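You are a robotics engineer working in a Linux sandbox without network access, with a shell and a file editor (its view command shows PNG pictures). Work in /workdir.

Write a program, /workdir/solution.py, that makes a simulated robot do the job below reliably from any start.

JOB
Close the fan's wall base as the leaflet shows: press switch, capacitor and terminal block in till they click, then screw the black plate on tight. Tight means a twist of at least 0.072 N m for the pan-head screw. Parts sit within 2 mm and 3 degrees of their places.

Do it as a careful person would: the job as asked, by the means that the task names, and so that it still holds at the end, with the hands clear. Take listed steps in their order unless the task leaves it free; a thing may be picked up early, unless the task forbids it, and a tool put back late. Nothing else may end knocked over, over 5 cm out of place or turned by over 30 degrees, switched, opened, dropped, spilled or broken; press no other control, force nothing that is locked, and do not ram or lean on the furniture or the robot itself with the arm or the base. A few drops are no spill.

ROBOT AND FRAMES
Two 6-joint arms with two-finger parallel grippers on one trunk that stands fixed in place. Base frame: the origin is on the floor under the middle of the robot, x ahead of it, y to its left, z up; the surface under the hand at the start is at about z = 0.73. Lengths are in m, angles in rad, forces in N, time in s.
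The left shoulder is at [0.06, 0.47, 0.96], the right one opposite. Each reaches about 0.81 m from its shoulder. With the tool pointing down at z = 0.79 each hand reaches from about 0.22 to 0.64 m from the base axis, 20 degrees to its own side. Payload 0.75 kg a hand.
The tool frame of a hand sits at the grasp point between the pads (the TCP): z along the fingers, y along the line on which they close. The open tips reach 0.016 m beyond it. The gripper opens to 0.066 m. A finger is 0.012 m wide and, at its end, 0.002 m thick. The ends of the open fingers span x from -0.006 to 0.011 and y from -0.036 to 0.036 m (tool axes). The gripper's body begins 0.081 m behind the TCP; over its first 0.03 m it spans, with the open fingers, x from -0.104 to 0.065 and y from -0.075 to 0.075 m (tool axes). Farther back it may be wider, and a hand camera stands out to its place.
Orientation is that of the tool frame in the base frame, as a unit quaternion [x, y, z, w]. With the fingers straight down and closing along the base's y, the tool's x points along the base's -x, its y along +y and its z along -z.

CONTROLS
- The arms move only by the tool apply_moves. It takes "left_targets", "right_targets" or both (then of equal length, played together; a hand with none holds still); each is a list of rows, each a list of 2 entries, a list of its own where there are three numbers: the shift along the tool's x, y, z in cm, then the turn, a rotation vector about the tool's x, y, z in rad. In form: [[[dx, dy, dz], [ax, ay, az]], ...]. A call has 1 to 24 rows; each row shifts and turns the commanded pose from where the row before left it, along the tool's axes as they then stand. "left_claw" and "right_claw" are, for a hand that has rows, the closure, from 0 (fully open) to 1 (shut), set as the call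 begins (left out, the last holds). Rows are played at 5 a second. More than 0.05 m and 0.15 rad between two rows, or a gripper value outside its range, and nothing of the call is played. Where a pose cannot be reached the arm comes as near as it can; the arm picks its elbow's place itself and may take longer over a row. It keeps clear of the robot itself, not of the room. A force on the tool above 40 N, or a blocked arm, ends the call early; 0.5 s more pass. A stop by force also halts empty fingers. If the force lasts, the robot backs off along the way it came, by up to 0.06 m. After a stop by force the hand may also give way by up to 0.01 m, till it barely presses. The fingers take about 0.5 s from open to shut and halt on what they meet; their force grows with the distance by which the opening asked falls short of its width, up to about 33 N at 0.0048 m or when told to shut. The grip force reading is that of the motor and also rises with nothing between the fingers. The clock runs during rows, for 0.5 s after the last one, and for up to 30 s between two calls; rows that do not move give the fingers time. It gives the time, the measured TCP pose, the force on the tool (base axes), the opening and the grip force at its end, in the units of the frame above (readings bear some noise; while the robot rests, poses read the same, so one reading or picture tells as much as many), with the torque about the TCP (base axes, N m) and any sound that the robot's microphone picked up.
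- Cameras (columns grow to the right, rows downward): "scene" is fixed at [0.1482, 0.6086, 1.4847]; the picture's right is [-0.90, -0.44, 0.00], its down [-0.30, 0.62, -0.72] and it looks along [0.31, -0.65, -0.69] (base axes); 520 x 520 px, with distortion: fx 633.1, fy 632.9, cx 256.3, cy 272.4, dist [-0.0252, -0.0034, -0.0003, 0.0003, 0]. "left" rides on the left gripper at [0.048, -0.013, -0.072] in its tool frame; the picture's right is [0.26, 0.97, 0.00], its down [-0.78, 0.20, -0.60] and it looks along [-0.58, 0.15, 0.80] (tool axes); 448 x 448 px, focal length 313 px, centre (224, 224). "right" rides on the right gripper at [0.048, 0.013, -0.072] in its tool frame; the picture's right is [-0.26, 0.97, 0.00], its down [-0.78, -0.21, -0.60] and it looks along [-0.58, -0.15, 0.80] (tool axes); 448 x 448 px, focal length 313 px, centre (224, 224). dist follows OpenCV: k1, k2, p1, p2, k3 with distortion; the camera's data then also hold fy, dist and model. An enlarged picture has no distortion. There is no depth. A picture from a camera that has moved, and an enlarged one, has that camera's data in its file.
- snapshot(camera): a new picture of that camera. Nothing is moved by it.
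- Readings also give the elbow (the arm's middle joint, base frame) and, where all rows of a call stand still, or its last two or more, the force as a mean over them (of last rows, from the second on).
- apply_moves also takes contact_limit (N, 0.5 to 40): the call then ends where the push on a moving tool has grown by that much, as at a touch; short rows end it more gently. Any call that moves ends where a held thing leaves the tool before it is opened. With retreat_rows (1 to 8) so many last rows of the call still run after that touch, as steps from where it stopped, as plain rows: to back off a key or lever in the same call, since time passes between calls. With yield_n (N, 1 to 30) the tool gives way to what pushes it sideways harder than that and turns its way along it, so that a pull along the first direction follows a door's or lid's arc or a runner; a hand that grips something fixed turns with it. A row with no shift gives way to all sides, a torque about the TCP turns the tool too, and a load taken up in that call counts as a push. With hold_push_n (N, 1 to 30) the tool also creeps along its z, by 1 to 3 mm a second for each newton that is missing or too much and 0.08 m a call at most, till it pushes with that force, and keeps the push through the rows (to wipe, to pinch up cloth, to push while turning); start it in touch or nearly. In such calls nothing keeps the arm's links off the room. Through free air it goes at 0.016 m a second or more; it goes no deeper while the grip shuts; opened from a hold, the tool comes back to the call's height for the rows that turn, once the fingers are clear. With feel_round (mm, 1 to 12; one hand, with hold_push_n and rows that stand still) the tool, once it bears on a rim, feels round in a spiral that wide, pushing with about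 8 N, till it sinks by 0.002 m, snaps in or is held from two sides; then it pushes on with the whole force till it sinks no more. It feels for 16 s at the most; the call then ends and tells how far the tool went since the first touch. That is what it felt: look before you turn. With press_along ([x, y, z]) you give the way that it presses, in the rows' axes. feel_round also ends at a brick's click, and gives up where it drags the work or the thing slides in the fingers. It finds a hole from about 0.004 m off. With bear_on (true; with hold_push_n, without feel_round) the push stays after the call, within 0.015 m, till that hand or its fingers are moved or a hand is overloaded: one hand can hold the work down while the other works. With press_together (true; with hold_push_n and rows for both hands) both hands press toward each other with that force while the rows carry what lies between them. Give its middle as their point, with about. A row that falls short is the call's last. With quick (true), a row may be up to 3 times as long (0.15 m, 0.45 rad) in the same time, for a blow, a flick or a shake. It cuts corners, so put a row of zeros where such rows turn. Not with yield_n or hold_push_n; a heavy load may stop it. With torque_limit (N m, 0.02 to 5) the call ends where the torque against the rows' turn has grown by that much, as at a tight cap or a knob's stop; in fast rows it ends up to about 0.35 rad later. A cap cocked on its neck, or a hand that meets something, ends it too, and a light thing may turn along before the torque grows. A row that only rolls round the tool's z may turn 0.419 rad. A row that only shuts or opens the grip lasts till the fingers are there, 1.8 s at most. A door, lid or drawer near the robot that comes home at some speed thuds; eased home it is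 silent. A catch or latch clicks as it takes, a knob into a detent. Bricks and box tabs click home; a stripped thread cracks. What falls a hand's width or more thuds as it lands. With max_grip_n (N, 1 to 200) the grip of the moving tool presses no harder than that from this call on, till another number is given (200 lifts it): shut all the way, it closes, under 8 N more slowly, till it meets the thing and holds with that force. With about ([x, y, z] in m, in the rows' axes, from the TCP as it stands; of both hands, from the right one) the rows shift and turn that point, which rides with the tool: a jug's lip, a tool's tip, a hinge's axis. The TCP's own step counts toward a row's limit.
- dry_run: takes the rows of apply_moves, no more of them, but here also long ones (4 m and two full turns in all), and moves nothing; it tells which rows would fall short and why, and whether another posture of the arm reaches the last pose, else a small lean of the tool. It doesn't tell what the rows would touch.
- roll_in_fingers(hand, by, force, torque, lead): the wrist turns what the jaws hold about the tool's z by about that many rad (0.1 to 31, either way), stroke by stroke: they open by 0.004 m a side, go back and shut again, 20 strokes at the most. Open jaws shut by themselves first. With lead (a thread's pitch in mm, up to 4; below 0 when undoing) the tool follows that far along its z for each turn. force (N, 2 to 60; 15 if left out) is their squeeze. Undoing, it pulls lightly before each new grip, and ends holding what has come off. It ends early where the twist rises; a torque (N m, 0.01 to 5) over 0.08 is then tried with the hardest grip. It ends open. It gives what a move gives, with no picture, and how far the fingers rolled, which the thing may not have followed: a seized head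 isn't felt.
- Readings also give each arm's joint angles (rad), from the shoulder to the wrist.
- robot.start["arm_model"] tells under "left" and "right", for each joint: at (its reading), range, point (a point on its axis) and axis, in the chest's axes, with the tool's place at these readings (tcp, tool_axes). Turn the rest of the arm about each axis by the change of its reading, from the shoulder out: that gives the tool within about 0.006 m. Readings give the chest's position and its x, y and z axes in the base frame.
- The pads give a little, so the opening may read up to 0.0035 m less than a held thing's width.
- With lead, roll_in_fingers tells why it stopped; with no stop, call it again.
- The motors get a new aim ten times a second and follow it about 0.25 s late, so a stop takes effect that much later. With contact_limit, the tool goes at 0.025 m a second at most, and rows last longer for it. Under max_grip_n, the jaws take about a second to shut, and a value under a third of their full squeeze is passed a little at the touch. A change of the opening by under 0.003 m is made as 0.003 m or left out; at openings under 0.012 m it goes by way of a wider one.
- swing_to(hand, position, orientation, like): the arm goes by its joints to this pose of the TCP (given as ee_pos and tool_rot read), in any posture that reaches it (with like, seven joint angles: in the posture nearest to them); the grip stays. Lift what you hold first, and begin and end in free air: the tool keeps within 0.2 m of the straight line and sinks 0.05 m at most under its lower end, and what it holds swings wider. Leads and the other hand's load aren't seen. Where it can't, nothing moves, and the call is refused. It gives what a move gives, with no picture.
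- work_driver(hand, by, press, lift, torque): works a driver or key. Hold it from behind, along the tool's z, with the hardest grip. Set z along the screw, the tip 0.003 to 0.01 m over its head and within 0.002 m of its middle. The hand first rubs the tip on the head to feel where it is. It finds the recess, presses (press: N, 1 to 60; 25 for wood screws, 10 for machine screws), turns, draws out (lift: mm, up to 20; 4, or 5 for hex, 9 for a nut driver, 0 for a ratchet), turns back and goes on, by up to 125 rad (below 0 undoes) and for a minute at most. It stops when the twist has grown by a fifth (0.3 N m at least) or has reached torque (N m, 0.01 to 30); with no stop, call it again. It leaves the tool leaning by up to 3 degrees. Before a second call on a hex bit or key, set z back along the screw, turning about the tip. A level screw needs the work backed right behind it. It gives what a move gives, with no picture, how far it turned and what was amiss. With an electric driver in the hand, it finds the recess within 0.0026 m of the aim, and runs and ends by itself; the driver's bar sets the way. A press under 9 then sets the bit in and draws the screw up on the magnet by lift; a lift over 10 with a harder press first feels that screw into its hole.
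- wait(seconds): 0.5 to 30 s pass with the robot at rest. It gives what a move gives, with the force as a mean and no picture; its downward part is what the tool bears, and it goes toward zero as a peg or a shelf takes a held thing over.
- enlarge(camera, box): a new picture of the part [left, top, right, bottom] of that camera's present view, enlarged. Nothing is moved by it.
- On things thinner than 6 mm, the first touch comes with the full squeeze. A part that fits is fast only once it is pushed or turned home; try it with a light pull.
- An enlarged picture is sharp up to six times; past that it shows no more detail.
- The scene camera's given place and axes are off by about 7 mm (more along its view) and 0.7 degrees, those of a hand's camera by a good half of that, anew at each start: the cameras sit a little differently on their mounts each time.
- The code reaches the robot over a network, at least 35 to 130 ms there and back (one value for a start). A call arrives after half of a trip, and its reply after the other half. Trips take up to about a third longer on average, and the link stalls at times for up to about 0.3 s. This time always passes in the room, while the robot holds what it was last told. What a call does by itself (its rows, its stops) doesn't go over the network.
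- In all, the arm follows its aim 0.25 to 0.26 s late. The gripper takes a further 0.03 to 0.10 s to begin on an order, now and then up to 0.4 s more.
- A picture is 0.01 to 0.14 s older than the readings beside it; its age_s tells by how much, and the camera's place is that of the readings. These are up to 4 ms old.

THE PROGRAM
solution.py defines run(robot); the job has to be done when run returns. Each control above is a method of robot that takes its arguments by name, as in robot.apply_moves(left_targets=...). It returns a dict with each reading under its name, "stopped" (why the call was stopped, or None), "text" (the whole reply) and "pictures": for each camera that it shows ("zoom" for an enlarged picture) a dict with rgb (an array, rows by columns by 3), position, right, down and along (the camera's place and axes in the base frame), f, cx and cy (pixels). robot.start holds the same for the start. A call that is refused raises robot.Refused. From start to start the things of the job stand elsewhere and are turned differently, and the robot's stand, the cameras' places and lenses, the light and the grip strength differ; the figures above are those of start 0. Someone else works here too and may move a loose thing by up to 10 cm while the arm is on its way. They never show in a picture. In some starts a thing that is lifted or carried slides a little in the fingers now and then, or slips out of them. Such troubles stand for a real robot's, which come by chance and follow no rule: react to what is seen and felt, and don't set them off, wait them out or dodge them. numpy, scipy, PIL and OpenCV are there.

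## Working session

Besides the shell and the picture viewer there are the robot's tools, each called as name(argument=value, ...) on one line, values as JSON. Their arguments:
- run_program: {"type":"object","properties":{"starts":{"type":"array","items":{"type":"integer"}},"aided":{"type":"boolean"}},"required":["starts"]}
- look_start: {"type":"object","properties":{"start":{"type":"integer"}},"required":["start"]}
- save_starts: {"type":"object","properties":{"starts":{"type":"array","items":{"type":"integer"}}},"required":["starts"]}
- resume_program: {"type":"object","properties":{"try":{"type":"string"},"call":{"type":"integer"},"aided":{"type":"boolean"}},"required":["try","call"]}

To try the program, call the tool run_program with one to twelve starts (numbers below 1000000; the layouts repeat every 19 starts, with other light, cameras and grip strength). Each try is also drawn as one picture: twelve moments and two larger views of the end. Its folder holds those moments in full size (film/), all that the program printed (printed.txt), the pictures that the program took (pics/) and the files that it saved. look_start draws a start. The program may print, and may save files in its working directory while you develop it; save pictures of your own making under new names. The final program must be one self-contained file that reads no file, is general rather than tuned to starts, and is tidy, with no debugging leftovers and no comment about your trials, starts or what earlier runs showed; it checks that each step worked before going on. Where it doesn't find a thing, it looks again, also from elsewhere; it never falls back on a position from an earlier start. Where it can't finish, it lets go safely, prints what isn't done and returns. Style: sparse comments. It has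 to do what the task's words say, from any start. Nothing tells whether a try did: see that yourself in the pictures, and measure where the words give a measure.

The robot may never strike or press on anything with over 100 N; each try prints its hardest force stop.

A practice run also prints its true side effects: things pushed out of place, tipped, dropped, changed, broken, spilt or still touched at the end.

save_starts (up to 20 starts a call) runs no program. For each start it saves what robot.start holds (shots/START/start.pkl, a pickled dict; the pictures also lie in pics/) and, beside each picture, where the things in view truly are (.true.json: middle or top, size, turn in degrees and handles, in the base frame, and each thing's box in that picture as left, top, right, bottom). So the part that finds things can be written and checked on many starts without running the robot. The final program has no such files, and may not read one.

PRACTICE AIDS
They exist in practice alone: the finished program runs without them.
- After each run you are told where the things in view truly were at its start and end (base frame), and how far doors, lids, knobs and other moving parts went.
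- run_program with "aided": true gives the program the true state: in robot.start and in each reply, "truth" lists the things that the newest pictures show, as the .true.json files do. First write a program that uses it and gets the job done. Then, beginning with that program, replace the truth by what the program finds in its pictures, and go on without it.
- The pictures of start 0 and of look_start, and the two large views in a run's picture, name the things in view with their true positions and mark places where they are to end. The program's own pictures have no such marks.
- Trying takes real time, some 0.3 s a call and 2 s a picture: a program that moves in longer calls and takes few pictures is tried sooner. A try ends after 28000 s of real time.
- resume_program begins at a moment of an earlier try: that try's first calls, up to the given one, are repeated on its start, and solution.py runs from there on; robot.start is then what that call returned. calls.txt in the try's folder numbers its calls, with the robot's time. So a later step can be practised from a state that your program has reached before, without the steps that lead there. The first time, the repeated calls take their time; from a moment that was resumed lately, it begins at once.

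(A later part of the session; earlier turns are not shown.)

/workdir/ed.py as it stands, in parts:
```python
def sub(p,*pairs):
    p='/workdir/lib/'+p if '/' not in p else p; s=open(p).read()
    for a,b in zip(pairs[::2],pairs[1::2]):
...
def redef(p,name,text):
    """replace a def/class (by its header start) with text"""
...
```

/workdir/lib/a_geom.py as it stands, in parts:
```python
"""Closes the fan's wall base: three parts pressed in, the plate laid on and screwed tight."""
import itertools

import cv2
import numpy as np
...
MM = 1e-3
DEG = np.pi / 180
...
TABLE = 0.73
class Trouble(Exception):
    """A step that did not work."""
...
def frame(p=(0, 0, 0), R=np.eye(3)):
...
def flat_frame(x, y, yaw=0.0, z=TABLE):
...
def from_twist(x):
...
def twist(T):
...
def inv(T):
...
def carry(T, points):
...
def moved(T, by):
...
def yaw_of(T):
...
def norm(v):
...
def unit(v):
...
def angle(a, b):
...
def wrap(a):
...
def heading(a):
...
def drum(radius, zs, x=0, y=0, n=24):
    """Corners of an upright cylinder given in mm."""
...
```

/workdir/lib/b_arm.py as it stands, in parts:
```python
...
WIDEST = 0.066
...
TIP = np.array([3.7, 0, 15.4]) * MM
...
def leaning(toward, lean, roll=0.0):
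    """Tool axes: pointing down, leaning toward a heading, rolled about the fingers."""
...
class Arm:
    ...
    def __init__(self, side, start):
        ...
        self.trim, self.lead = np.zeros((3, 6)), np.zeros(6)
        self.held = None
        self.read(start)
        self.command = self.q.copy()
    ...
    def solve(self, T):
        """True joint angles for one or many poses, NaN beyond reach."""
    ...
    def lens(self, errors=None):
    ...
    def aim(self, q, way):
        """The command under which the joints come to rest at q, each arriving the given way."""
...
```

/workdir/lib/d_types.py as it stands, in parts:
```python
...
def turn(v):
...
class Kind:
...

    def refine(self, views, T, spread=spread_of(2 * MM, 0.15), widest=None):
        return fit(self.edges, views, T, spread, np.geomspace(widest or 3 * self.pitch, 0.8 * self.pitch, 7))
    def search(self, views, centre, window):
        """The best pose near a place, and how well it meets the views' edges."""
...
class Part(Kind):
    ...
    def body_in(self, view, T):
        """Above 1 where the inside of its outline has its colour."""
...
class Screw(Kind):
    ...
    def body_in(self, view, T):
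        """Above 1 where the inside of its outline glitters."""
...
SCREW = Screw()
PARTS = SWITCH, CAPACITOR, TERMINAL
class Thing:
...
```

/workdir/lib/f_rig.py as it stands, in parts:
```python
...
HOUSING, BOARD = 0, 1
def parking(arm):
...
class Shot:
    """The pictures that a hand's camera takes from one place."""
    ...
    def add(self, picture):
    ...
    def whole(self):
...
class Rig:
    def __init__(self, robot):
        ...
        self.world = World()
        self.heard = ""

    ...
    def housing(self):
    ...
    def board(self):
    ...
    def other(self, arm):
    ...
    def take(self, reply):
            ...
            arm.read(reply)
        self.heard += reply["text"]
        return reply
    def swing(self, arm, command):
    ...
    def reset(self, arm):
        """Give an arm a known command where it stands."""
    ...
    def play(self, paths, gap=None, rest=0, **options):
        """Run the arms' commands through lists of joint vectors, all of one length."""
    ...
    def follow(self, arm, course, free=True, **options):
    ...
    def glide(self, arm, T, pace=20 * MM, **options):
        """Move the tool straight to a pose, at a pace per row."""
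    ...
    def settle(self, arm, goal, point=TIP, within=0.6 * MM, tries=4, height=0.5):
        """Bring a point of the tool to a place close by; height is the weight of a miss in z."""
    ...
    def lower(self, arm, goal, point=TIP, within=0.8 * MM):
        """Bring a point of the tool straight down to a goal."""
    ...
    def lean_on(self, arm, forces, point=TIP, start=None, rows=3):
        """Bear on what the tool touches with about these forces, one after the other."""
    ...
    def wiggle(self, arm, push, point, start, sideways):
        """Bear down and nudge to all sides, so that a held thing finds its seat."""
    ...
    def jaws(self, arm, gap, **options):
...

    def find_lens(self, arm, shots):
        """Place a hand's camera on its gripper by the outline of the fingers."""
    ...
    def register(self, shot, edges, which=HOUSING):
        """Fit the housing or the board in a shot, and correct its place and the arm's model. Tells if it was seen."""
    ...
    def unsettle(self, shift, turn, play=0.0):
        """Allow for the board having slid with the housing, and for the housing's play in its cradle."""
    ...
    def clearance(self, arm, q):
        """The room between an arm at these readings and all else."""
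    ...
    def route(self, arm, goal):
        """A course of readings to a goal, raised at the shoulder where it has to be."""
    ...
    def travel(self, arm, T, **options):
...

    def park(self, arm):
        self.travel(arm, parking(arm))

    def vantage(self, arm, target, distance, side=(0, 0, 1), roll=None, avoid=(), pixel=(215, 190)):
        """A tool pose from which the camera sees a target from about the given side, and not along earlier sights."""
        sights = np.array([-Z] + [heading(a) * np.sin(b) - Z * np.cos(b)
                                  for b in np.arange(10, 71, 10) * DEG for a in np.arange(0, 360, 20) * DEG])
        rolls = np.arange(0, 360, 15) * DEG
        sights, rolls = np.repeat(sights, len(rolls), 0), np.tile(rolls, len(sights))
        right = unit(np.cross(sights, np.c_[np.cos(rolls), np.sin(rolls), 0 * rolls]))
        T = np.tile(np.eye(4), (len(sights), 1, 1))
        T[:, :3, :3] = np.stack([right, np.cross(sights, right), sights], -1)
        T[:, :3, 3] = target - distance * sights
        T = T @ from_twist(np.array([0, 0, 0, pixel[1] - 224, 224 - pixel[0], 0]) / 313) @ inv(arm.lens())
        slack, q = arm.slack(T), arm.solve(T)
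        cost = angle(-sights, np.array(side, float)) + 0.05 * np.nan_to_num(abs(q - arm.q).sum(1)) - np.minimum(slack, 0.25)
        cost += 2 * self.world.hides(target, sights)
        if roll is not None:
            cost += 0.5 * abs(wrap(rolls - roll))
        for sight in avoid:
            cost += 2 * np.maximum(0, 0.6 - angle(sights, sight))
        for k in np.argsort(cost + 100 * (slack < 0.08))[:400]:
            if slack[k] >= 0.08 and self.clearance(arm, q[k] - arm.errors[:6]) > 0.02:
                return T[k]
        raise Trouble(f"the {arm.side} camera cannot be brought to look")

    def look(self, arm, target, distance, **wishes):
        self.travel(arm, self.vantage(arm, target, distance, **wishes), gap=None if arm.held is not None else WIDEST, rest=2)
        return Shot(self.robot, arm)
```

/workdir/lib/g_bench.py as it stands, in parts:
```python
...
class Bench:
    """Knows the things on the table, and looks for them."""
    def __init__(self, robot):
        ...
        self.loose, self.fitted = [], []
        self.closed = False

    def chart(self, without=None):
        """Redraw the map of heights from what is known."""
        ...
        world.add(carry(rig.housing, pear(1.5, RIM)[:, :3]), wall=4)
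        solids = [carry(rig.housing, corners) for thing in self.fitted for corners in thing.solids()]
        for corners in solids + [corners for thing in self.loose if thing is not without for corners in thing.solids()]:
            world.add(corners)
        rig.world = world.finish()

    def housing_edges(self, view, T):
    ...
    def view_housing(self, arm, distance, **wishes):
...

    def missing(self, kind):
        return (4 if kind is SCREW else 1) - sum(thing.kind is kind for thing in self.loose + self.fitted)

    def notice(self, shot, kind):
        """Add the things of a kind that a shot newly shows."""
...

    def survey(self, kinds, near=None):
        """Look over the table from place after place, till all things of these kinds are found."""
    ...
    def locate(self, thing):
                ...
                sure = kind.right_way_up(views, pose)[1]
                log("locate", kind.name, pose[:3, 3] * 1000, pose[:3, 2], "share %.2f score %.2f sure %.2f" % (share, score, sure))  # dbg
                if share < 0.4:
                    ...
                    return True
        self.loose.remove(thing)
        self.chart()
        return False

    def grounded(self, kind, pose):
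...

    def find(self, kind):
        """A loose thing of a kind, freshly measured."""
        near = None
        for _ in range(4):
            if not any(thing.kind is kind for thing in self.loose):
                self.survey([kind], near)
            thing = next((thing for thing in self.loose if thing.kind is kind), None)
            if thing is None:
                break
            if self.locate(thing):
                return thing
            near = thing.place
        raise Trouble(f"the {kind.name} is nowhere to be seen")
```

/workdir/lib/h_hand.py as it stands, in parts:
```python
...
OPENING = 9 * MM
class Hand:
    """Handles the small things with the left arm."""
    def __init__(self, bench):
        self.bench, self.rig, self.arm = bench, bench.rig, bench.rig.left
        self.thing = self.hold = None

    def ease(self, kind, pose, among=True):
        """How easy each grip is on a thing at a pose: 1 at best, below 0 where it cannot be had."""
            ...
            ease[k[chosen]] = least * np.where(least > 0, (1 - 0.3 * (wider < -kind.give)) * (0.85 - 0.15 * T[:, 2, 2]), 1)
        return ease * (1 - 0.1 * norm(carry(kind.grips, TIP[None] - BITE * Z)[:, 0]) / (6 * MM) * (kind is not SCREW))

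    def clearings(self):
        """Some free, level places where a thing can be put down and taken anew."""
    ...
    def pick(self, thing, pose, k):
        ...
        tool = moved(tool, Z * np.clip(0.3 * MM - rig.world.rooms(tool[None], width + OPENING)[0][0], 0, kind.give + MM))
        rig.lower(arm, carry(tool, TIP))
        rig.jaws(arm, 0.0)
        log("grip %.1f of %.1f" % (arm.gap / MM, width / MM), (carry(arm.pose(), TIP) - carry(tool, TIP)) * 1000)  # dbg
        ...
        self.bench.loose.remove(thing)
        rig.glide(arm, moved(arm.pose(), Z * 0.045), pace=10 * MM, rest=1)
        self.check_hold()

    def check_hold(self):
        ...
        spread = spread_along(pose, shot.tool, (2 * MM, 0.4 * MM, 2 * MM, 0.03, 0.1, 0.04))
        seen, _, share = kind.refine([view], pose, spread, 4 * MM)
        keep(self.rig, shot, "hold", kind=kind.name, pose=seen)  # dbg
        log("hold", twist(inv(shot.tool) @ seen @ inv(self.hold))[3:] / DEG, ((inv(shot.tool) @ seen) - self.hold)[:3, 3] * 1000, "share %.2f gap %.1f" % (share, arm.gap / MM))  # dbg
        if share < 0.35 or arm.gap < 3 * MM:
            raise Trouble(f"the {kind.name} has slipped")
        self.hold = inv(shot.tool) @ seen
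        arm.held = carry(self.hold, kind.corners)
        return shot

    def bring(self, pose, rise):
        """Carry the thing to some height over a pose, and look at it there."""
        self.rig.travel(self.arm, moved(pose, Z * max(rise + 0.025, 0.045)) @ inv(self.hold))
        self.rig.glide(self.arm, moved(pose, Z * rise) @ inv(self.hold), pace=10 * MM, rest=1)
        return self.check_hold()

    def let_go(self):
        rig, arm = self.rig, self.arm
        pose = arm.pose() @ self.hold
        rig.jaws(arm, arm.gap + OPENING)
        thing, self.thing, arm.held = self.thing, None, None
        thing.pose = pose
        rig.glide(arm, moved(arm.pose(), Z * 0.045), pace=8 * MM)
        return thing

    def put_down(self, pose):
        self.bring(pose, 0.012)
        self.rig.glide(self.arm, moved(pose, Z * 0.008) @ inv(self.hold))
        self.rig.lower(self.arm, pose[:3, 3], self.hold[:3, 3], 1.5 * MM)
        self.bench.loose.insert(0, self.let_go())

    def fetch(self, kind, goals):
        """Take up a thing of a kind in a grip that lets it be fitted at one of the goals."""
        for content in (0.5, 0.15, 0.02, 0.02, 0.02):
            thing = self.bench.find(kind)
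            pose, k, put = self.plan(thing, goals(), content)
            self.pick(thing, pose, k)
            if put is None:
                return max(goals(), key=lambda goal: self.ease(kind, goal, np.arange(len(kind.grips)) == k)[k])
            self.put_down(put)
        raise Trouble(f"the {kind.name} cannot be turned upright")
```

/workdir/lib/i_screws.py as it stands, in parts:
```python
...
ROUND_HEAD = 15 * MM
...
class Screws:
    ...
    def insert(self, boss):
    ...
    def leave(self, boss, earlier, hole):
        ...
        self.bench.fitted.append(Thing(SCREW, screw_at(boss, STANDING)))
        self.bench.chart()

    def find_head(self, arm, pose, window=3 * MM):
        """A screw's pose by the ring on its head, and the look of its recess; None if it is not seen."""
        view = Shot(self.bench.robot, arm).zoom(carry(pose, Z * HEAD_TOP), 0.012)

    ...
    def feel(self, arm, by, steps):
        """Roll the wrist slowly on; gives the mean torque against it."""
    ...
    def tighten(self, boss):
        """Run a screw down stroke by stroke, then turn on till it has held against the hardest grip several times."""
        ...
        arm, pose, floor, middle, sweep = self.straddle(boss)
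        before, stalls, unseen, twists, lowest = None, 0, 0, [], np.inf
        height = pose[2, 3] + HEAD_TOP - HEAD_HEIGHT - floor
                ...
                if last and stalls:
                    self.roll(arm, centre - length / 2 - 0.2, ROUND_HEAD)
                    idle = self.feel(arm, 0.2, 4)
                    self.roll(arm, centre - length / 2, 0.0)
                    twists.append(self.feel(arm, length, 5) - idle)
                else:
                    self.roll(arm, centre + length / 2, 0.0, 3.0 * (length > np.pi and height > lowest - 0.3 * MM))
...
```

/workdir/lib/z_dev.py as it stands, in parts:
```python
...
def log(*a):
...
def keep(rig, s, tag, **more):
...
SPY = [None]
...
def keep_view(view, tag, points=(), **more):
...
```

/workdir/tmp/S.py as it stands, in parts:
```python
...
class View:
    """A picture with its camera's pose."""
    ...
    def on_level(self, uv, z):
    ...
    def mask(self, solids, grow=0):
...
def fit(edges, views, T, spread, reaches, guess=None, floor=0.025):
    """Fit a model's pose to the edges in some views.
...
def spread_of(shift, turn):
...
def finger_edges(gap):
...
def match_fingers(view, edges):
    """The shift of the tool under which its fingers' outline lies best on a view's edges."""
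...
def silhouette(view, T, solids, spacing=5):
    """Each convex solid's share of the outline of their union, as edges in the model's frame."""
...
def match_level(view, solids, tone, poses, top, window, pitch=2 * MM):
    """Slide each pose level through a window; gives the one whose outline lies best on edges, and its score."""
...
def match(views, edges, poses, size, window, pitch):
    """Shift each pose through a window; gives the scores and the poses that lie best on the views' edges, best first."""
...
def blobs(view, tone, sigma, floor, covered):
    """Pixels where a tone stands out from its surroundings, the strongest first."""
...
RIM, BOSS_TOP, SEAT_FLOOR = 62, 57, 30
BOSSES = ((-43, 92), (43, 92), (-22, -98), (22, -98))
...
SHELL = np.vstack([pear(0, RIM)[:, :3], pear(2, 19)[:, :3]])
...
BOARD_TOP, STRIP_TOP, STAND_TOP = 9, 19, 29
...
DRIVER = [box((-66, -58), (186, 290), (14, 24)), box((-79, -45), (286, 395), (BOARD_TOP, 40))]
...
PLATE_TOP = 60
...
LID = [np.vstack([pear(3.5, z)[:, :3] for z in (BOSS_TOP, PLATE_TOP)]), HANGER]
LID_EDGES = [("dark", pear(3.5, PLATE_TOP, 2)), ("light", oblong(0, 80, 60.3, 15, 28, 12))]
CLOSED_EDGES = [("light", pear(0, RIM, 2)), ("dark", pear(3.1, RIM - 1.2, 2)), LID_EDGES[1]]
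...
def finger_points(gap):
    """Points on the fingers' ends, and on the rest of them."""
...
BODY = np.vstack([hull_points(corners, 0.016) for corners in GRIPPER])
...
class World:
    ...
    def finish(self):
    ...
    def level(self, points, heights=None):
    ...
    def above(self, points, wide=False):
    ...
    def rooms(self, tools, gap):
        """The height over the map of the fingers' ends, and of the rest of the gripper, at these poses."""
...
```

```bash
cd /workdir && cat > tmp/edit1.py <<'E'
import sys; sys.path.insert(0,'/workdir')
from ed import *
redef('f_rig.py','def park(','''
    def rise(self, arm, height=0.045, pace=10 * MM):
        """Lift the tool, as straight up as the arm's reach allows."""
        T = arm.pose()
        inward = unit((arm.shoulder - T[:3, 3]) * (1, 1, 0))
        ways = [moved(T, height * (Z + k * inward)) for k in (0, 0.2, 0.5)] + [moved(T, Z * height / 2)]
        self.glide(arm, next((way for way in ways if arm.slack(way) > 0), T), pace=pace, rest=1)

    def park(self, arm):
        if norm(twist(inv(parking(arm)) @ arm.pose())) > 0.05:
            self.travel(arm, parking(arm))

    def shadow(self, arm, target, sights):
        """Which sights to a target pass through a hand."""
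        points = carry(inv(arm.pose()), target - sights[:, None] * np.arange(10, 160, 8)[:, None] * MM) - TIP
        return ((abs(points[..., 2] + 0.1) < 0.105) & (norm(points[..., :2]) < 0.015 - 0.7 * points[..., 2])).any(1)
''')
redef('f_rig.py','def vantage','''
    def vantage(self, arm, target, distance, side=(0, 0, 1), roll=None, avoid=(), pixel=(215, 190)):
        """The way to a place where the camera sees a target from about the given side, not along earlier sights."""
        sights = np.array([-Z] + [heading(a) * np.sin(b) - Z * np.cos(b)
                                  for b in np.arange(10, 71, 10) * DEG for a in np.arange(0, 360, 20) * DEG])
        cost = angle(-sights, np.array(side, float)) + sum(2 * np.maximum(0, 0.6 - angle(sights, sight)) for sight in avoid)
        cost += 2 * (self.world.hides(target, sights) | self.shadow(self.other(arm), target, sights))
        k, rolls, farther = (grid.ravel() for grid in np.meshgrid(range(len(sights)), np.arange(0, 360, 15) * DEG, (0, 0.04, 0.08)))
        right = unit(np.cross(sights[k], np.c_[np.cos(rolls), np.sin(rolls), 0 * rolls]))
        T = np.tile(np.eye(4), (len(k), 1, 1))
        T[:, :3, :3] = np.stack([right, np.cross(sights[k], right), sights[k]], -1)
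        T[:, :3, 3] = target - (distance + farther)[:, None] * sights[k]
        T = T @ from_twist(np.array([0, 0, 0, pixel[1] - 224, 224 - pixel[0], 0]) / 313) @ inv(arm.lens())
        slack, q = arm.slack(T), arm.solve(T)
        cost = cost[k] + 8 * farther + 0.05 * np.nan_to_num(abs(q - arm.q).sum(1)) - np.minimum(slack, 0.25)
        if roll is not None:
            cost += 0.5 * abs(wrap(rolls - roll))
        for k in np.argsort(cost + 100 * (slack < 0.08))[:1200]:
            if slack[k] >= 0.08 and self.clearance(arm, q[k] - arm.errors[:6]) > 0.02:
                try:
                    return self.route(arm, arm.joints(T[k]))
                except Trouble:
                    continue
        raise Trouble(f"the {arm.side} camera cannot be brought to look")
''')
sub('f_rig.py','self.travel(arm, self.vantage(arm, target, distance, **wishes), gap','self.follow(arm, self.vantage(arm, target, distance, **wishes), gap')
redef('d_types.py','def refine','''
    def refine(self, views, T, spread=spread_of(2 * MM, 0.15), widest=None, sunk=0.0):
        """Fit a pose to the views, but for what lies below the level that the thing is sunk in."""
        def edges(view, T):
            return [(tone, E[carry(T, E[:, :3])[:, 2] > sunk]) for tone, E in self.edges(view, T)]

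        return fit(edges, views, T, spread, np.geomspace(widest or 3 * self.pitch, 0.8 * self.pitch, 7))

    def search_in_fingers(self, views, T, tool, spread):
        """The pose of a held thing that may have slid or turned between the pads, and how well it fits."""
        pivot = moved(tool, tool[:3, :3] @ TIP)
        poses = [pivot @ turn(Y * a) @ inv(pivot) @ T for a in np.array([0, *np.outer(range(7, 60, 7), (1, -1)).ravel()]) * DEG]
        ranked = match(views, self.rough, poses, 1.6 * self.size, np.full(3, 5 * MM), self.pitch)
        T, _, share = max((self.refine(views, pose, spread) for _, pose in ranked[:3]), key=lambda result: result[2])
        return T, share
''')
sub('g_bench.py','''        self.closed = False
''','''        self.plate, self.closed = None, False
        self.lost = None
''','''        solids = [carry(rig.housing, corners) for thing in self.fitted for corners in thing.solids()]
        for corners in solids + [corners for thing in self.loose if thing is not without for corners in thing.solids()]:
            world.add(corners)
        rig.world = world.finish()
''','''        for corners in self.solids(without) + ([] if self.plate is None else [carry(self.plate, solid) for solid in LID]):
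            world.add(corners)
        rig.world = world.finish()

    def solids(self, without=None):
        return ([carry(self.rig.housing, corners) for thing in self.fitted for corners in thing.solids()]
                + [corners for thing in self.loose if thing is not without for corners in thing.solids()])
''','''    def missing(self, kind):''','''    def find_housing(self, arm, looks=1):
        """Measure the housing's place anew, from farther off each time that it is not where it was."""
        sides = Z, (-0.5, -0.5 * arm.sign, 1), (-0.4, 0.3 * arm.sign, 1)
        misses = 0
        self.rig.unsettle(3 * MM, 0.015, MM)
        for side in sides * 3:
            if self.view_housing(arm, 0.24 + 0.02 * misses, side=side):
                looks -= 1
                if looks <= 0:
                    return
            else:
                misses, looks = misses + 1, 2
                self.rig.unsettle(0.012 * misses, 0.05 * misses, MM)
        raise Trouble("the housing is nowhere to be seen")

    def glance(self, arm):
        """Correct the housing's place from where a hand stands, past what it holds."""
        shot = Shot(self.robot, arm)
        view = shot.whole()
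        view.hidden |= view.mask([carry(shot.tool, arm.held)], 6)
        self.rig.unsettle(MM, 0.005, 0.5 * MM)
        self.rig.register(shot, self.housing_edges)
        keep(self.rig, shot, "glance")  # dbg

    def missing(self, kind):''')
redef('g_bench.py','def notice','''
    def notice(self, shot, kind, anywhere):
        """Add the things of a kind that a shot newly shows; unless they may be anywhere, off the housing only."""
        rig, view = self.rig, shot.views[0]
        tone, size, floor = kind.blob
        known = [*(carry(rig.board, corners) for corners in DRIVER), *self.solids()] + [carry(rig.housing, SHELL)] * (not anywhere)
        scale = view.f / (view.pose[2, 3] - TABLE)
        covered = view.mask(known, 2 * MM * scale)
        for tone in sorted({tone, kind.tones[0] if anywhere and kind is not SCREW else tone}):
            for uv in blobs(view, tone, size * scale, floor, covered)[:3 + 2 * self.missing(kind) + 4 * anywhere]:
                ray = np.vstack([view.on_level(uv, TABLE + z * MM + 0.5 * kind.reach) for z in range(62 if anywhere else 19, -1, -1)])
                place = ray[np.argmax(ray[:, 2] - 0.5 * kind.reach < rig.world.level(ray) + MM)]
                ground = rig.world.level(place)
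                on_table = place[0] > 0.19 and place[1] < self.home[1, 3] + 0.57
                if not (self.missing(kind) and (on_table or ground > TABLE + MM) and ground < TABLE + (0.065 if anywhere else 0.035)):
                    continue
                zoom = shot.zoom(place, 1.8 * kind.size)
                pose, share, score = kind.search([zoom], place, (0.6 * kind.reach, 0.6 * kind.reach, 0))
                log("notice", kind.name, place * 1000, "share %.2f score %.2f body %.2f" % (share, score, kind.body_in(zoom, pose)), near_truth(pose))  # dbg
                new = all(norm(thing.place - pose[:3, 3]) > 6 * MM for thing in self.loose)
                if new and share > 0.5 and score > kind.plain and kind.body_in(zoom, pose) > 1:
                    self.loose.append(Thing(kind, pose))
                    self.chart()
''')
redef('g_bench.py','def survey','''
    def survey(self, done):
        """Look over the table from place after place, first where a thing was lost, till enough is found."""
        rig = self.rig
        spots = [carry(rig.board, (0, y, 0.015)) for y in (0.19, 0.33)]
        spots += [np.array([x, self.home[1, 3] + y, 0.745]) for x in (self.home[0, 3] + 0.09, 0.28) for y in (0.2, 0.34)]
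        spots += [carry(rig.board, (x, y, 0.015)) for y in (0.26, 0.1, 0.4, -0.06) for x in (0.11, -0.11)]
        if self.lost is not None:
            near = np.r_[self.lost[:2], min(rig.world.level(self.lost), TABLE + 0.06) + 0.01]
            spots += [carry(rig.housing, (0, y, 0.04)) for y in (0.06, -0.06)]
            spots = [near] + sorted(spots, key=lambda spot: norm(spot - near))
        for side, spot in itertools.product((Z, (-0.4, 0.4, 1), (0.2, -0.5, 1)), spots):
            if done():
                return
            shot = rig.look(rig.left, spot, 0.25, side=side)
            shot.whole()
            rig.register(shot, board_edges, BOARD)
            self.chart()
            for kind in (*PARTS, SCREW):
                if self.missing(kind):
                    self.notice(shot, kind, self.lost is not None and self.closed == (kind is SCREW))
            keep(rig, shot, "survey")  # dbg
''')
sub('g_bench.py','''        self.loose.remove(thing)
        self.chart()
        return False''','''        self.loose.remove(thing)
        self.lost = thing.place
        self.chart()
        return False''','''"share %.2f score %.2f sure %.2f" % (share, score, sure))''','''"share %.2f score %.2f sure %.2f" % (share, score, sure), near_truth(pose))''')
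redef('g_bench.py','def find(self','''
    def find(self, kind):
        """A loose thing of a kind, freshly measured."""
        for _ in range(5):
            self.survey(lambda: any(thing.kind is kind for thing in self.loose))
            thing = next((thing for thing in self.loose if thing.kind is kind), None)
            if thing is None:
                break
            if self.locate(thing):
                return thing
        raise Trouble(f"the {kind.name} is nowhere to be seen")
''')
sub('h_hand.py','''        self.thing = self.hold = None
''','''        self.thing = self.hold = None
        self.misses = []
''','''        return ease * (1 - 0.1''','''        for miss in self.misses:
            alike = (norm(tools[:, :3, 3] - miss[:3, 3]) < 0.015) & ((tools[:, :3, :3] * miss[:3, :3]).sum((1, 2)) > 2.9)
            ease[alike & (ease > 0)] *= 0.3
        return ease * (1 - 0.1''',
'''        rig.lower(arm, carry(tool, TIP))
''','''        self.misses.append(tool)
        rig.lower(arm, carry(tool, TIP))
''','''        rig.glide(arm, moved(arm.pose(), Z * 0.045), pace=10 * MM, rest=1)
        self.check_hold()
''','''        self.bench.chart()
        rig.rise(arm)
        self.check_hold()
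        self.misses.pop()
''','''        rig.glide(arm, moved(arm.pose(), Z * 0.045), pace=8 * MM)
        return thing''','''        rig.rise(arm, pace=8 * MM)
        return thing''',
'''        seen, _, share = kind.refine([view], pose, spread, 4 * MM)
''','''        seen, _, share = kind.refine([view], pose, spread, 4 * MM)
        if share < 0.6:
            log("hold doubtful %.2f" % share)  # dbg
            seen, share = max((seen, share), kind.search_in_fingers([view], pose, shot.tool, spread), key=lambda result: result[1])
''','''        arm.held = carry(self.hold, kind.corners)
        return shot
''','''        arm.held = carry(self.hold, kind.corners)
''')
redef('h_hand.py','def bring','''
    def bring(self, pose, rise):
        """Carry the thing to some height over a pose, and look at it there."""
        self.rig.travel(self.arm, moved(pose, Z * max(rise + 0.015, 0.045)) @ inv(self.hold))
        self.rig.glide(self.arm, moved(pose, Z * rise) @ inv(self.hold), pace=10 * MM, rest=1)
        self.check_hold()
        tool = pose @ inv(self.hold)
        ends, rest = self.rig.world.rooms(tool[None], self.arm.gap)
        log("bring slack %.2f ends %.1f rest %.1f" % (self.arm.slack(tool), ends[0] / MM, rest[0] / MM))  # dbg
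        if self.arm.slack(tool) < 0 or ends[0] < -4 * MM or rest[0] < -2 * MM:
            raise Trouble(f"the {self.thing.kind.name} has shifted in the fingers")
''')
redef('h_hand.py','def put_down','''
    def put_down(self, pose):
        self.bring(pose, 0.012)
        self.rig.glide(self.arm, moved(pose, Z * 0.008) @ inv(self.hold))
        self.rig.lower(self.arm, pose[:3, 3], self.hold[:3, 3], 1.5 * MM)
        self.bench.loose.insert(0, self.let_go())
        self.bench.chart()

    def get_free(self):
        """After a mishap: lay down what is still held, or note where it was lost."""
        rig, arm = self.rig, self.arm
        if self.thing is None:
            return
        self.bench.lost = carry(arm.pose(), TIP)
        if arm.gap > 3 * MM:
            rig.rise(arm)
            for spot, yaw in itertools.product(self.clearings(), np.array([0, 30, -30, 60, -60, 90, -90]) * DEG):
                tool = turn(Z * yaw) @ arm.pose()
                solid = carry(tool, np.vstack([carry(self.hold, self.thing.kind.corners), finger_points(arm.gap)[0], BODY]))
                tool = moved(tool, spot + Z * MM - np.r_[carry(tool, TIP)[:2], solid[:, 2].min()])
                if min(arm.slack(tool), arm.slack(moved(tool, Z * 0.045))) > 0 and rig.world.room(tool[None], arm.gap)[0] > -5 * MM:
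                    rig.travel(arm, moved(tool, Z * 0.045))
                    rig.glide(arm, tool, pace=6 * MM, free=False)
                    self.bench.loose.insert(0, self.let_go())
                    return
        self.thing = arm.held = None
''')
sub('i_screws.py','''                    self.roll(arm, centre - length / 2 - 0.2, ROUND_HEAD)
                    idle = self.feel(arm, 0.2, 4)
                    self.roll(arm, centre - length / 2, 0.0)
                    twists.append(self.feel(arm, length, 5) - idle)
''','''                    self.roll(arm, centre - length / 2, 0.0)
                    twists.append(self.feel(arm, length, 5) - idle)
''','''        before, stalls, unseen,''','''        idle = self.feel(arm, 0.4, 8)
        before, stalls, unseen,''')
E
python tmp/edit1.py && cat >> lib/z_dev.py <<'E'
def near_truth(pose):
    T = [(norm(np.array(t['centre']) - pose[:3, 3]), t) for t in (SPY[0].truth if SPY[0] else None) or [] if any(k in t['name'] for k in ('head screw', 'switch', 'capac', 'terminal'))]
    if not T: return ''
    d, t = min(T, key=lambda a: a[0])
    return '<%s %.0fmm tilt %d>' % (t['name'].split()[-1], d / MM, t['tilt']) if d < .025 else '<nothing>'
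E
cat > lib/i_plate.py <<'E'
# The plate, which the right arm handles. Its frame is the housing's once it is in place.

PLATE_MIDDLE = Z * PLATE_TOP * MM
LEANS = np.arange(-45, 46, 5) * DEG


def plate_edges(view, T):
    return [("dark", silhouette(view, T, LID, 5 * MM * view.scale(carry(T, PLATE_MIDDLE)))[0]), LID_EDGES[1]]


def far_plate_edges(view, T):
    """The edges of a plate in the housing that the rim does not hide."""
    edge = LID_EDGES[0][1]
    away = (np.cross(Z, edge[:, 3:]) * unit(carry(inv(T), view.pose[:3, 3]) - edge[:, :3])).sum(1) > 0.15
    return [("dark", edge[away]), LID_EDGES[1]]


def fit_plate(views, T, sigmas, widest, edges=plate_edges):
    """Fit the plate, whose spread is given about its middle."""
    lever = np.eye(6)
    lever[:3, 3:] = np.cross(PLATE_MIDDLE, np.eye(3)).T
    return fit(edges, views, T, lever @ np.diag(sigmas) ** 2 @ lever.T, np.geomspace(widest, 0.7 * MM, 8))


def grips_across(spot, across):
    """Tool poses with the fingertips at a spot given in mm, closing along a level direction, at many leans."""
    return np.array([frame(np.array(spot) * MM, leaning(across + np.pi / 2, lean, roll)) @ frame(-TIP)
                     for lean in LEANS for roll in (0, np.pi)])


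class Plate:
    def __init__(self, bench):
        self.bench, self.rig, self.arm = bench, bench.rig, bench.rig.right
        self.hold = None

    def spot(self, near):
        """Look for the plate about a place."""
        shot = self.rig.look(self.arm, near, 0.3)
        view = shot.whole()
        poses = [flat_frame(*near[:2], yaw, near[2] - PLATE_TOP * MM) for yaw in np.arange(0, 360, 5) * DEG]
        guess, score = match_level(view, LID[:1], "dark", poses, PLATE_TOP * MM, 0.12, 3 * MM)
        fits = [fit_plate([view], guess, (0.005, 0.005, 0.003 * k, 0.03 * k, 0.03 * k, 0.05), (5 + 3 * k) * MM) for k in (1, 5)]
        pose, _, share = max(fits, key=lambda result: result[2])
        keep(self.rig, shot, "plate", pose=pose)  # dbg
        log("plate spot", twist(pose), "score %.2f share %.2f" % (score, share))  # dbg
        return pose if share > 0.5 else None

    def locate(self):
        rig, bench = self.rig, self.bench
        places = [carry(rig.board, (x, y, 0.012)) for x, y in ((-0.03, -0.28), (-0.1, -0.22), (0.06, -0.3), (-0.08, -0.38))]
        places += [carry(rig.housing, (x, y, z)) for x, y, z in ((0, 0, 0.064), (0, -0.15, 0.04), (-0.12, -0.05, 0.02), (0.12, -0.05, 0.02))]
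        if bench.plate is not None:
            middle = carry(bench.plate, PLATE_MIDDLE)
            bench.plate = None
            bench.chart()
            places.insert(0, np.r_[middle[:2], min(middle[2], rig.world.level(middle + drum(55, (0,))).max() + 3 * MM)])
        for place in places:
            pose = self.spot(place)
            if pose is not None:
                views = [rig.look(self.arm, carry(pose, PLATE_MIDDLE), 0.24, side=side).whole() for side in ((-0.5, -0.5, 1), (0.3, 0.6, 1))]
                pose, _, share = fit_plate(views, pose, (0.005, 0.005, 0.008, 0.08, 0.08, 0.03), 6 * MM)
                log("plate", twist(pose) * 1000, "share %.2f" % share)  # dbg
                if share > 0.55:
                    bench.plate = pose
                    bench.chart()
                    return
        raise Trouble("the plate is nowhere to be seen")

    def grip_for(self, poses):
        """The grip on the hanger that suits these poses of the plate best, and its width."""
        grips = np.vstack([grips_across((0, 10, 65), across) for across in (0, np.pi / 2)])
        widths = np.repeat([0.03, 0.05], len(grips) // 2)
        slack = np.min([self.arm.slack(moved(pose @ grips, Z * rise)) for pose in poses for rise in (0, 0.07)], 0)
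        room = np.min([self.rig.world.rooms(pose @ grips, WIDEST)[1] for pose in poses], 0)
        ease = np.where((slack > 0.03) & (room > 4 * MM), np.minimum(slack, 0.2) + 0.2 * grips[:, 2, 2] ** 2 - 2 * widths, -1)
        return (grips[ease.argmax()], widths[ease.argmax()]) if ease.max() > -1 else None

    def check_hold(self):
        shot = Shot(self.bench.robot, self.arm)
        view, expected = shot.whole(), shot.tool @ self.hold
        fits = [fit_plate([view], expected, np.array((MM, 2 * MM, MM, 0.05, 0.015, 0.02)) * k, 5 * MM * k) for k in (1, 3)]
        pose, _, share = fits[fits[1][2] > fits[0][2] + 0.1]
        keep(self.rig, shot, "platehold", pose=pose)  # dbg
        log("plate hold", twist(inv(expected) @ pose) * 1000, "share %.2f gap %.1f" % (share, self.arm.gap / MM))  # dbg
        if share < 0.5 or self.arm.gap < 0.025:
            raise Trouble("the plate has slipped")
        self.hold = inv(shot.tool) @ pose
        self.arm.held = carry(self.hold, LID[0][::4, :3])

    def pick(self, grip, width):
        rig, arm, bench = self.rig, self.arm, self.bench
        rig.travel(arm, moved(bench.plate @ grip, Z * 0.05), gap=width + 0.015)
        rig.glide(arm, moved(bench.plate @ grip, Z * 0.018), pace=10 * MM, rest=1)
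        pose, _, share = fit_plate([Shot(bench.robot, arm).whole()], bench.plate, (2 * MM, 2 * MM, MM, 0.01, 0.01, 0.015), 4 * MM)
        log("plate pregrasp", twist(inv(bench.plate) @ pose) * 1000, share)  # dbg
        if share < 0.5:
            raise Trouble("the plate is not where it was")
        rig.lower(arm, carry(pose @ grip, TIP), within=1.2 * MM)
        rig.jaws(arm, 0.0)
        if abs(arm.gap - width) > 4.5 * MM:
            raise Trouble("the fingers did not close on the plate's hanger")
        self.hold, bench.plate = inv(arm.pose()) @ pose, None
        bench.chart()
        rig.rise(arm, 0.07)
        self.check_hold()

    def let_go(self):
        rig, arm = self.rig, self.arm
        self.bench.plate, self.hold, arm.held = arm.pose() @ self.hold, None, None
        rig.jaws(arm, arm.gap + 0.015)
        rig.rise(arm)

    def put_down(self, yaw):
        """Lay the plate on the free end of the board."""
        rig, arm = self.rig, self.arm
        tool = rig.board @ flat_frame(0, -0.3, yaw, (BOARD_TOP - BOSS_TOP) * MM) @ inv(self.hold)
        rig.travel(arm, moved(tool, Z * 0.04))
        rig.glide(arm, tool, pace=6 * MM, free=False)
        self.let_go()

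    def get_free(self):
        """After a mishap: lay the plate down if it is still held, else note where it was lost."""
        if self.hold is None:
            return
        if self.arm.gap > 0.02:
            self.rig.rise(self.arm, 0.03)
            self.put_down(yaw_of(inv(self.rig.board) @ self.arm.pose() @ self.hold))
        else:
            self.bench.plate, self.hold, self.arm.held = self.arm.pose() @ self.hold, None, None

    def lay_on(self):
        rig, arm, bench = self.rig, self.arm, self.bench
        bench.find_housing(arm)
        self.locate()
        grip = self.grip_for([bench.plate, rig.housing])
        if grip is None:
            raise Trouble("the plate cannot be gripped where it lies")
        self.pick(*grip)
        rig.travel(arm, moved(rig.housing, Z * 0.04) @ inv(self.hold))
        self.check_hold()
        for _ in range(4):
            rig.glide(arm, moved(rig.housing, Z * 0.02) @ inv(self.hold))
            rig.glide(arm, moved(rig.housing, Z * 0.012) @ inv(self.hold), pace=4 * MM, rest=1)
            off = twist(inv(rig.housing) @ arm.pose() @ self.hold)
            log("plate hover", off * 1000)  # dbg
            if abs(off[5]) < 0.007 and norm(off[3:5]) < 0.015:
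                break
        middle, seated = carry(self.hold, PLATE_MIDDLE), arm.joints(rig.housing @ inv(self.hold))
        rig.lower(arm, carry(rig.housing, PLATE_MIDDLE + Z * 4 * MM), middle, 0.6 * MM)
        log("plate low", twist(inv(rig.housing) @ arm.pose() @ self.hold) * 1000)  # dbg
        rig.lean_on(arm, np.outer((2, 5), -Z), middle, seated, 2)
        log("plate lean", twist(inv(rig.housing) @ arm.pose() @ self.hold) * 1000)  # dbg
        for sideways in (2, 3.5):
            if carry(arm.pose(), middle)[2] > TABLE + (PLATE_TOP + 1.5) * MM:
                rig.wiggle(arm, 4, middle, seated, sideways)
                log("plate wiggle", twist(inv(rig.housing) @ arm.pose() @ self.hold) * 1000)  # dbg
        rig.lean_on(arm, -Z * 2, middle)
        self.let_go()
        self.check_seat()

    def check_seat(self):
        """See from three sides that the plate lies down inside the rim."""
        rig, bench = self.rig, self.bench
        views, sights = [], []
        rig.unsettle(2 * MM, 0.01, MM)
        for side in ((-1, 0, 1), (0.6, -0.7, 1), (0.4, 0.8, 1)):
            shot = rig.look(self.arm, carry(rig.housing, PLATE_MIDDLE), 0.24, side=side, avoid=sights)
            views.append(shot.whole())
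            sights.append(views[-1].pose[:3, 2])
            seen = rig.register(shot, lambda view, T: CLOSED_EDGES[:1])
            views[-1].pose = inv(rig.housing) @ views[-1].pose
            keep_view(views[-1], "seat", LID_EDGES[0][1][:, :3])  # dbg
        pose, _, share = fit_plate(views, np.eye(4), (2 * MM, 2 * MM, 3 * MM, 0.05, 0.05, 0.02), 4 * MM, far_plate_edges)
        heights = carry(pose, LID_EDGES[0][1][:, :3])[:, 2] / MM - PLATE_TOP
        log("plate seat", twist(pose) * 1000, "share %.2f heights %.1f %.1f" % (share, heights.min(), heights.max()), [t for t in SPY[0].truth or [] if 'plate' in t['name'] or 'housing' in t['name']])  # dbg
        if share < 0.5 or heights.max() > 2.5:
            raise Trouble("the plate does not lie inside the rim")
        bench.plate, bench.closed = None, True
        bench.chart()
E
cat > lib/j_job.py <<'E'
# The job

WORKPLACE = np.array([0.40, 0.04])
NEAREST = 0.205


class Job:
    def __init__(self, robot):
        self.robot, self.bench = robot, Bench(robot)
        self.rig, self.hand, self.plate = self.bench.rig, Hand(self.bench), Plate(self.bench)
        self.screws = Screws(self.bench, self.hand)

    def get_ready(self):
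        """Calibrate both hands' cameras and both arms on the housing."""
        rig, bench = self.rig, self.bench
        for arm in rig.arms:
            rig.swing(arm, arm.joints(parking(arm)))
        bench.chart()
        for arm in (rig.right, rig.left):
            picture, s = self.robot.start["pictures"][arm.side], arm.sign
            for side in (Z, (-0.5, 0, 1), (0, -0.5 * s, 1)):
                if arm.focused or rig.find_lens(arm, picture):
                    break
                rig.look(arm, carry(rig.housing, Z * 0.05), 0.25, side=side)
                picture = self.robot.snapshot(camera=arm.side)["pictures"][arm.side]
            looks = ((0.36, Z, None), (0.27, Z, s * 1.57), (0.24, (-0.5, 0, 1), 0), (0.24, (0, -0.5 * s, 1), -s * 1.57),
                     (0.22, (-0.5, -0.5 * s, 1), 3.14), (0.2, Z, None))
            if sum(bench.view_housing(arm, distance, side=side, roll=roll) for distance, side, roll in looks) < 4:
                raise Trouble(f"the {arm.side} camera does not find the housing")
            rig.park(arm)
        bench.home = rig.board

    def drag(self, grips, gap, stops):
        """Slide the board by one of these grips on the housing, so that the housing passes through the stops."""
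        rig, arm = self.rig, self.rig.right
        places = [rig.housing] + stops
        joints = np.array([arm.solve(place @ grips) for place in places])
        slack = np.min([arm.slack(moved(place @ grips, Z * rise)) for place in places for rise in (0, 0.05)], 0)
        ease = np.minimum(slack, 0.2) + 0.2 * grips[:, 2, 2] ** 2
        room = np.minimum(rig.world.room(places[0] @ grips, gap), rig.world.rooms(places[-1] @ grips, gap)[1])
        ease[(slack < 0.02) | (room < MM) | ~(abs(np.diff(joints, axis=0)).max((0, 2)) < 1.5)] = -1
        if ease.max() < 0:
            raise Trouble("the housing cannot be gripped")
        grip = grips[ease.argmax()]
        log("drag", ease.max(), np.arccos(-grip[2, 2]) / DEG)  # dbg
        rig.travel(arm, moved(places[0] @ grip, Z * 0.05), gap=gap)
        rig.glide(arm, places[0] @ grip, pace=8 * MM)
        rig.jaws(arm, 0.0)
        hold = inv(places[0]) @ arm.pose()
        log("gap", arm.gap)  # dbg
        try:
            for place in stops:
                goal = moved(place @ hold, -Z * MM)
                rig.glide(arm, goal, pace=10 * MM, free=False)
                log("  short", twist(inv(place) @ arm.pose() @ inv(hold)) * 1000)  # dbg
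                beyond = moved(goal, 0.8 * (goal - arm.pose())[:3, 3] * (1, 1, 0))
                if arm.slack(beyond) > 0:
                    rig.play({arm: np.linspace(arm.command, arm.aim(arm.joints(beyond), np.sign(arm.joints(beyond) - arm.q)), 4)[1:]})
                log("  then", twist(inv(place) @ arm.pose() @ inv(hold)) * 1000)  # dbg
            rig.lean_on(arm, 0 * Z)
        finally:
            place = arm.pose() @ inv(hold)
            rig.places += np.r_[place[:2, 3], yaw_of(place)] - rig.places[HOUSING]
            rig.unsettle(5 * MM, 0.08, MM)
            if self.bench.plate is not None:
                self.bench.plate = rig.housing @ inv(places[0]) @ self.bench.plate
            self.bench.chart()
        rig.jaws(arm, gap)
        rig.rise(arm)
        self.bench.find_housing(arm, 2)

    def bring_near(self):
        """Slide the board to where both arms reach the housing from above."""
        rig = self.rig
        self.plate.locate()
        for _ in range(3):
            x, y = rig.housing[:2, 3]
            least = NEAREST + x - carry(self.bench.plate, LID[0])[:, 0].min()
            goal = flat_frame(max(WORKPLACE[0], least), WORKPLACE[1])
            off = twist(inv(goal) @ rig.housing)
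            log("off workplace", off * 1000)  # dbg
            if norm(off[:2]) < 0.022 and abs(off[5]) < 8 * DEG:
                rig.park(rig.right)
                return self.bench.find_housing(rig.left, 2)
            stops = [flat_frame(max(WORKPLACE[0] - 0.025, least), y), flat_frame(goal[0, 3], y)] * (abs(off[1]) > 0.04)
            self.drag(grips_across((-54.8, -15, 34), 9.5 * DEG), 0.022, stops + [goal])
        raise Trouble("the board does not slide to its place")

    def put_back(self):
        """Slide the board back to where it was, a little short so as not to touch what stands behind it."""
        rig, home = self.rig, moved(self.bench.home, -X * 0.012)
        rig.park(rig.left)
        self.bench.find_housing(rig.right)
        for _ in range(4):
            ends = np.outer((-0.3, 0.3), Y)
            log("off home", (carry(rig.housing, ends) - carry(home, ends)) * 1000)  # dbg
            if norm(carry(rig.housing, ends) - carry(home, ends)).max() < 0.022:
                return
            stops = [flat_frame(min(rig.housing[0, 3], home[0, 3]), home[1, 3], yaw_of(home)), home]
            self.drag(np.vstack([grips_across((0, 10, 65), across) for across in (0, np.pi / 2)]), WIDEST, stops)
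        raise Trouble("the board does not slide back")

    def set_in(self, kind):
        """Put a part into its seat."""
        rig, hand, arm = self.rig, self.hand, self.rig.left
        goal = hand.fetch(kind, lambda: [moved(rig.housing @ kind.seat @ spin, Z * 3 * MM) for spin in kind.spins])
        seat, rise = inv(rig.housing) @ goal, 13 * MM - kind.corners[:, 2].min() - kind.half[2]
        for _ in range(3):
            rig.travel(arm, moved(rig.housing @ seat, Z * 0.05) @ inv(hand.hold), rest=2)
            self.bench.glance(arm)
            goal = rig.housing @ seat
            hand.bring(goal, rise)
            rig.glide(arm, moved(goal, Z * (rise - 3 * MM)) @ inv(hand.hold))
            foot = carry(hand.hold, -Z * kind.half[2])
            for height in np.arange(rise - 4 * MM, 3 * MM, -5 * MM):
                rig.settle(arm, carry(goal, Z * (height - kind.half[2])), foot, 0.8 * MM, 3)
                log("down", carry(inv(rig.housing), carry(arm.pose(), foot)) * 1000)  # dbg
            start = arm.q
            rig.lean_on(arm, np.outer((4, 8, 12), -Z), foot, start)
            for sideways in (2.5, 4, None):
                log("lean", carry(inv(rig.housing), carry(arm.pose(), foot)) * 1000)  # dbg
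                if carry(arm.pose(), foot)[2] < TABLE + (SEAT_FLOOR + 4) * MM:
                    rig.lean_on(arm, -Z * 0.5, foot)
                    return hand.let_go()
                if sideways:
                    rig.wiggle(arm, 11, foot, start, sideways)
            rig.rise(arm, 0.03, 5 * MM)
        raise Trouble(f"the {kind.name} does not go into its seat")

    def press_home(self, kind):
        """Press on a part with the shut fingers, harder and harder, till it clicks."""
        rig, arm = self.rig, self.rig.left
        top = carry(rig.housing @ kind.seat, Z * kind.corners[:, 2].max())
        tools = np.array([frame(top, leaning(toward, lean, roll)) @ frame(-TIP) for toward in np.arange(0, 360, 15) * DEG
                          for lean in np.arange(0, 36, 5) * DEG for roll in (0, np.pi)])
        slack = np.minimum(arm.slack(tools), arm.slack(moved(tools, Z * 0.03)))
        tool = tools[np.argmax(np.minimum(slack, 0.3) - 0.5 * np.arccos(-tools[:, 2, 2]))]
        rig.travel(arm, moved(tool, Z * 0.03), gap=0.0)
        rig.glide(arm, moved(tool, Z * 0.012), pace=8 * MM)
        rig.lower(arm, top + Z * 6 * MM)
        start = arm.joints(moved(arm.pose(), -Z * 5 * MM))
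        for force in range(4, 52, 4):
            reply = rig.lean_on(arm, -Z * force, start=start, rows=2)
            height = (carry(arm.pose(), TIP) - top)[2]
            log("press", force, (carry(arm.pose(), TIP) - top) * 1000, reply["left_contact_force"])  # dbg
            if rig.clicked or force > 12 and abs(height) > 6 * MM:
                break
        rig.lean_on(arm, -Z * 0.5)
        rig.rise(arm)

    def fit_part(self, kind):
        self.rig.clicked = False
        thing = self.set_in(kind)
        try:
            if not self.rig.clicked:
                self.press_home(kind)
        finally:
            if self.rig.clicked:
                self.bench.fitted.append(Thing(kind, kind.seat))
            else:
                self.bench.loose.insert(0, thing)
            self.bench.chart()
        if not self.rig.clicked:
            raise Trouble(f"the {kind.name} does not click home")

    def regroup(self):
        """After a mishap: free both hands and bring them clear."""
        rig = self.rig
        for handler in (self.plate, self.hand):
            arm = handler.arm
            try:
                handler.get_free()
            except Trouble:
                handler.forget()
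            if arm.pose()[2, 3] < TABLE + 0.12:
                rig.jaws(arm, arm.gap + OPENING)
                rig.rise(arm)
            rig.reset(arm)
            self.bench.chart()
            rig.park(arm)

    def steps(self):
        """The steps of the job: a name, what to do, and the hand that looks at the housing before another attempt."""
        rig, bench = self.rig, self.bench
        yield "calibrating", self.get_ready, None
        yield "bringing the board near", self.bring_near, rig.right
        yield "finding the parts", lambda: bench.survey(lambda: not any(map(bench.missing, (*PARTS, SCREW)))), rig.left
        for kind in PARTS:
            yield f"pressing in the {kind.name}", lambda: bench.has_fitted(kind) or self.fit_part(kind), rig.left
        yield "laying the plate on", lambda: (rig.park(rig.left), self.plate.lay_on(), rig.park(rig.right)), None
        for i, boss in enumerate(BOSSES[::-1]):
            yield f"putting in screw {i + 1}", lambda: self.screws.insert(boss), rig.left
        for i, boss in enumerate(BOSSES[::-1]):
            yield f"tightening screw {i + 1}", lambda: self.screws.tighten(boss), rig.left if boss[1] > 0 else rig.right
        yield "putting the board back", self.put_back, None

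    def attempt(self, name, step, looker):
        """Do a step, starting it anew after a mishap. Tells whether it worked."""
        for again in range(5):
            try:
                if again:
                    self.regroup()
                    if looker:
                        self.bench.find_housing(looker)
                step()
                return True
            except (Trouble, self.robot.Refused) as trouble:
                print(f"{name}: {trouble}")
                log("TROUBLE", name, ":", trouble, "call", SPY[0].n)  # dbg
        return False


def run(robot):
    job = Job(robot)
    steps = job.steps()
    for name, step, looker in steps:
        if not job.attempt(name, step, looker):
            print("Not done:", ", ".join([name] + [later for later, _, _ in steps]))
            break
    job.attempt("clearing the hands", job.regroup, None)
E
python - <<'E'
from ed import *
redef('f_rig.py','def find_lens','''
    def find_lens(self, arm, picture):
        """Place a hand's camera on its gripper by the outline of the open fingers. Tells if they were seen."""
        view, edges = View(picture, arm.mount), finger_edges(arm.gap)
        T, _, share = fit(lambda *_: [("dark", edges)], [view], np.eye(4), spread_of(3 * MM, 0.007),
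                          np.array([2, 1.5, 1, 0.6, 0.4, 0.3]) * MM, match_fingers(view, edges))
        log("lens", arm.side, twist(T) * 1000, share)  # dbg
        if share > 0.55:
            arm.mount, arm.lens_found = inv(T) @ arm.mount, True
        return arm.lens_found
''')
sub('f_rig.py','self.heard = ""','self.clicked = False','self.heard += reply["text"]','self.clicked |= bool(re.search(r"heard:.*(snap|click)", reply["text"]))')
sub('a_geom.py','import itertools\n','import itertools\nimport re\n')
sub('b_arm.py','self.held = None\n','self.held, self.lens_found = None, False\n')
sub('j_job.py','arm.focused','arm.lens_found')
sub('g_bench.py','''    def missing(self, kind):''','''    def has_fitted(self, kind):
        return any(thing.kind is kind for thing in self.fitted)

    def missing(self, kind):''')
sub('h_hand.py','''                    return
        self.thing = arm.held = None
''','''                    return
        self.forget()

    def forget(self):
        self.thing = self.arm.held = None
''')
sub('i_plate.py','''        else:
            self.bench.plate, self.hold, self.arm.held = self.arm.pose() @ self.hold, None, None
''','''        self.forget()

    def forget(self):
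        if self.hold is not None:
            self.bench.plate, self.hold, self.arm.held = self.arm.pose() @ self.hold, None, None
''','''        self.bench.plate, self.hold, arm.held = arm.pose() @ self.hold, None, None
        rig.jaws''','''        self.forget()
        rig.jaws''')
E
grep -h "heard" runs/0*/out.txt | sed 's/.*\] //' | sort | uniq -c | sort -rn | head; cat lib/i_screws.py | sed -n 150,200p >/dev/null
```

```text
      4 heard: snap
```

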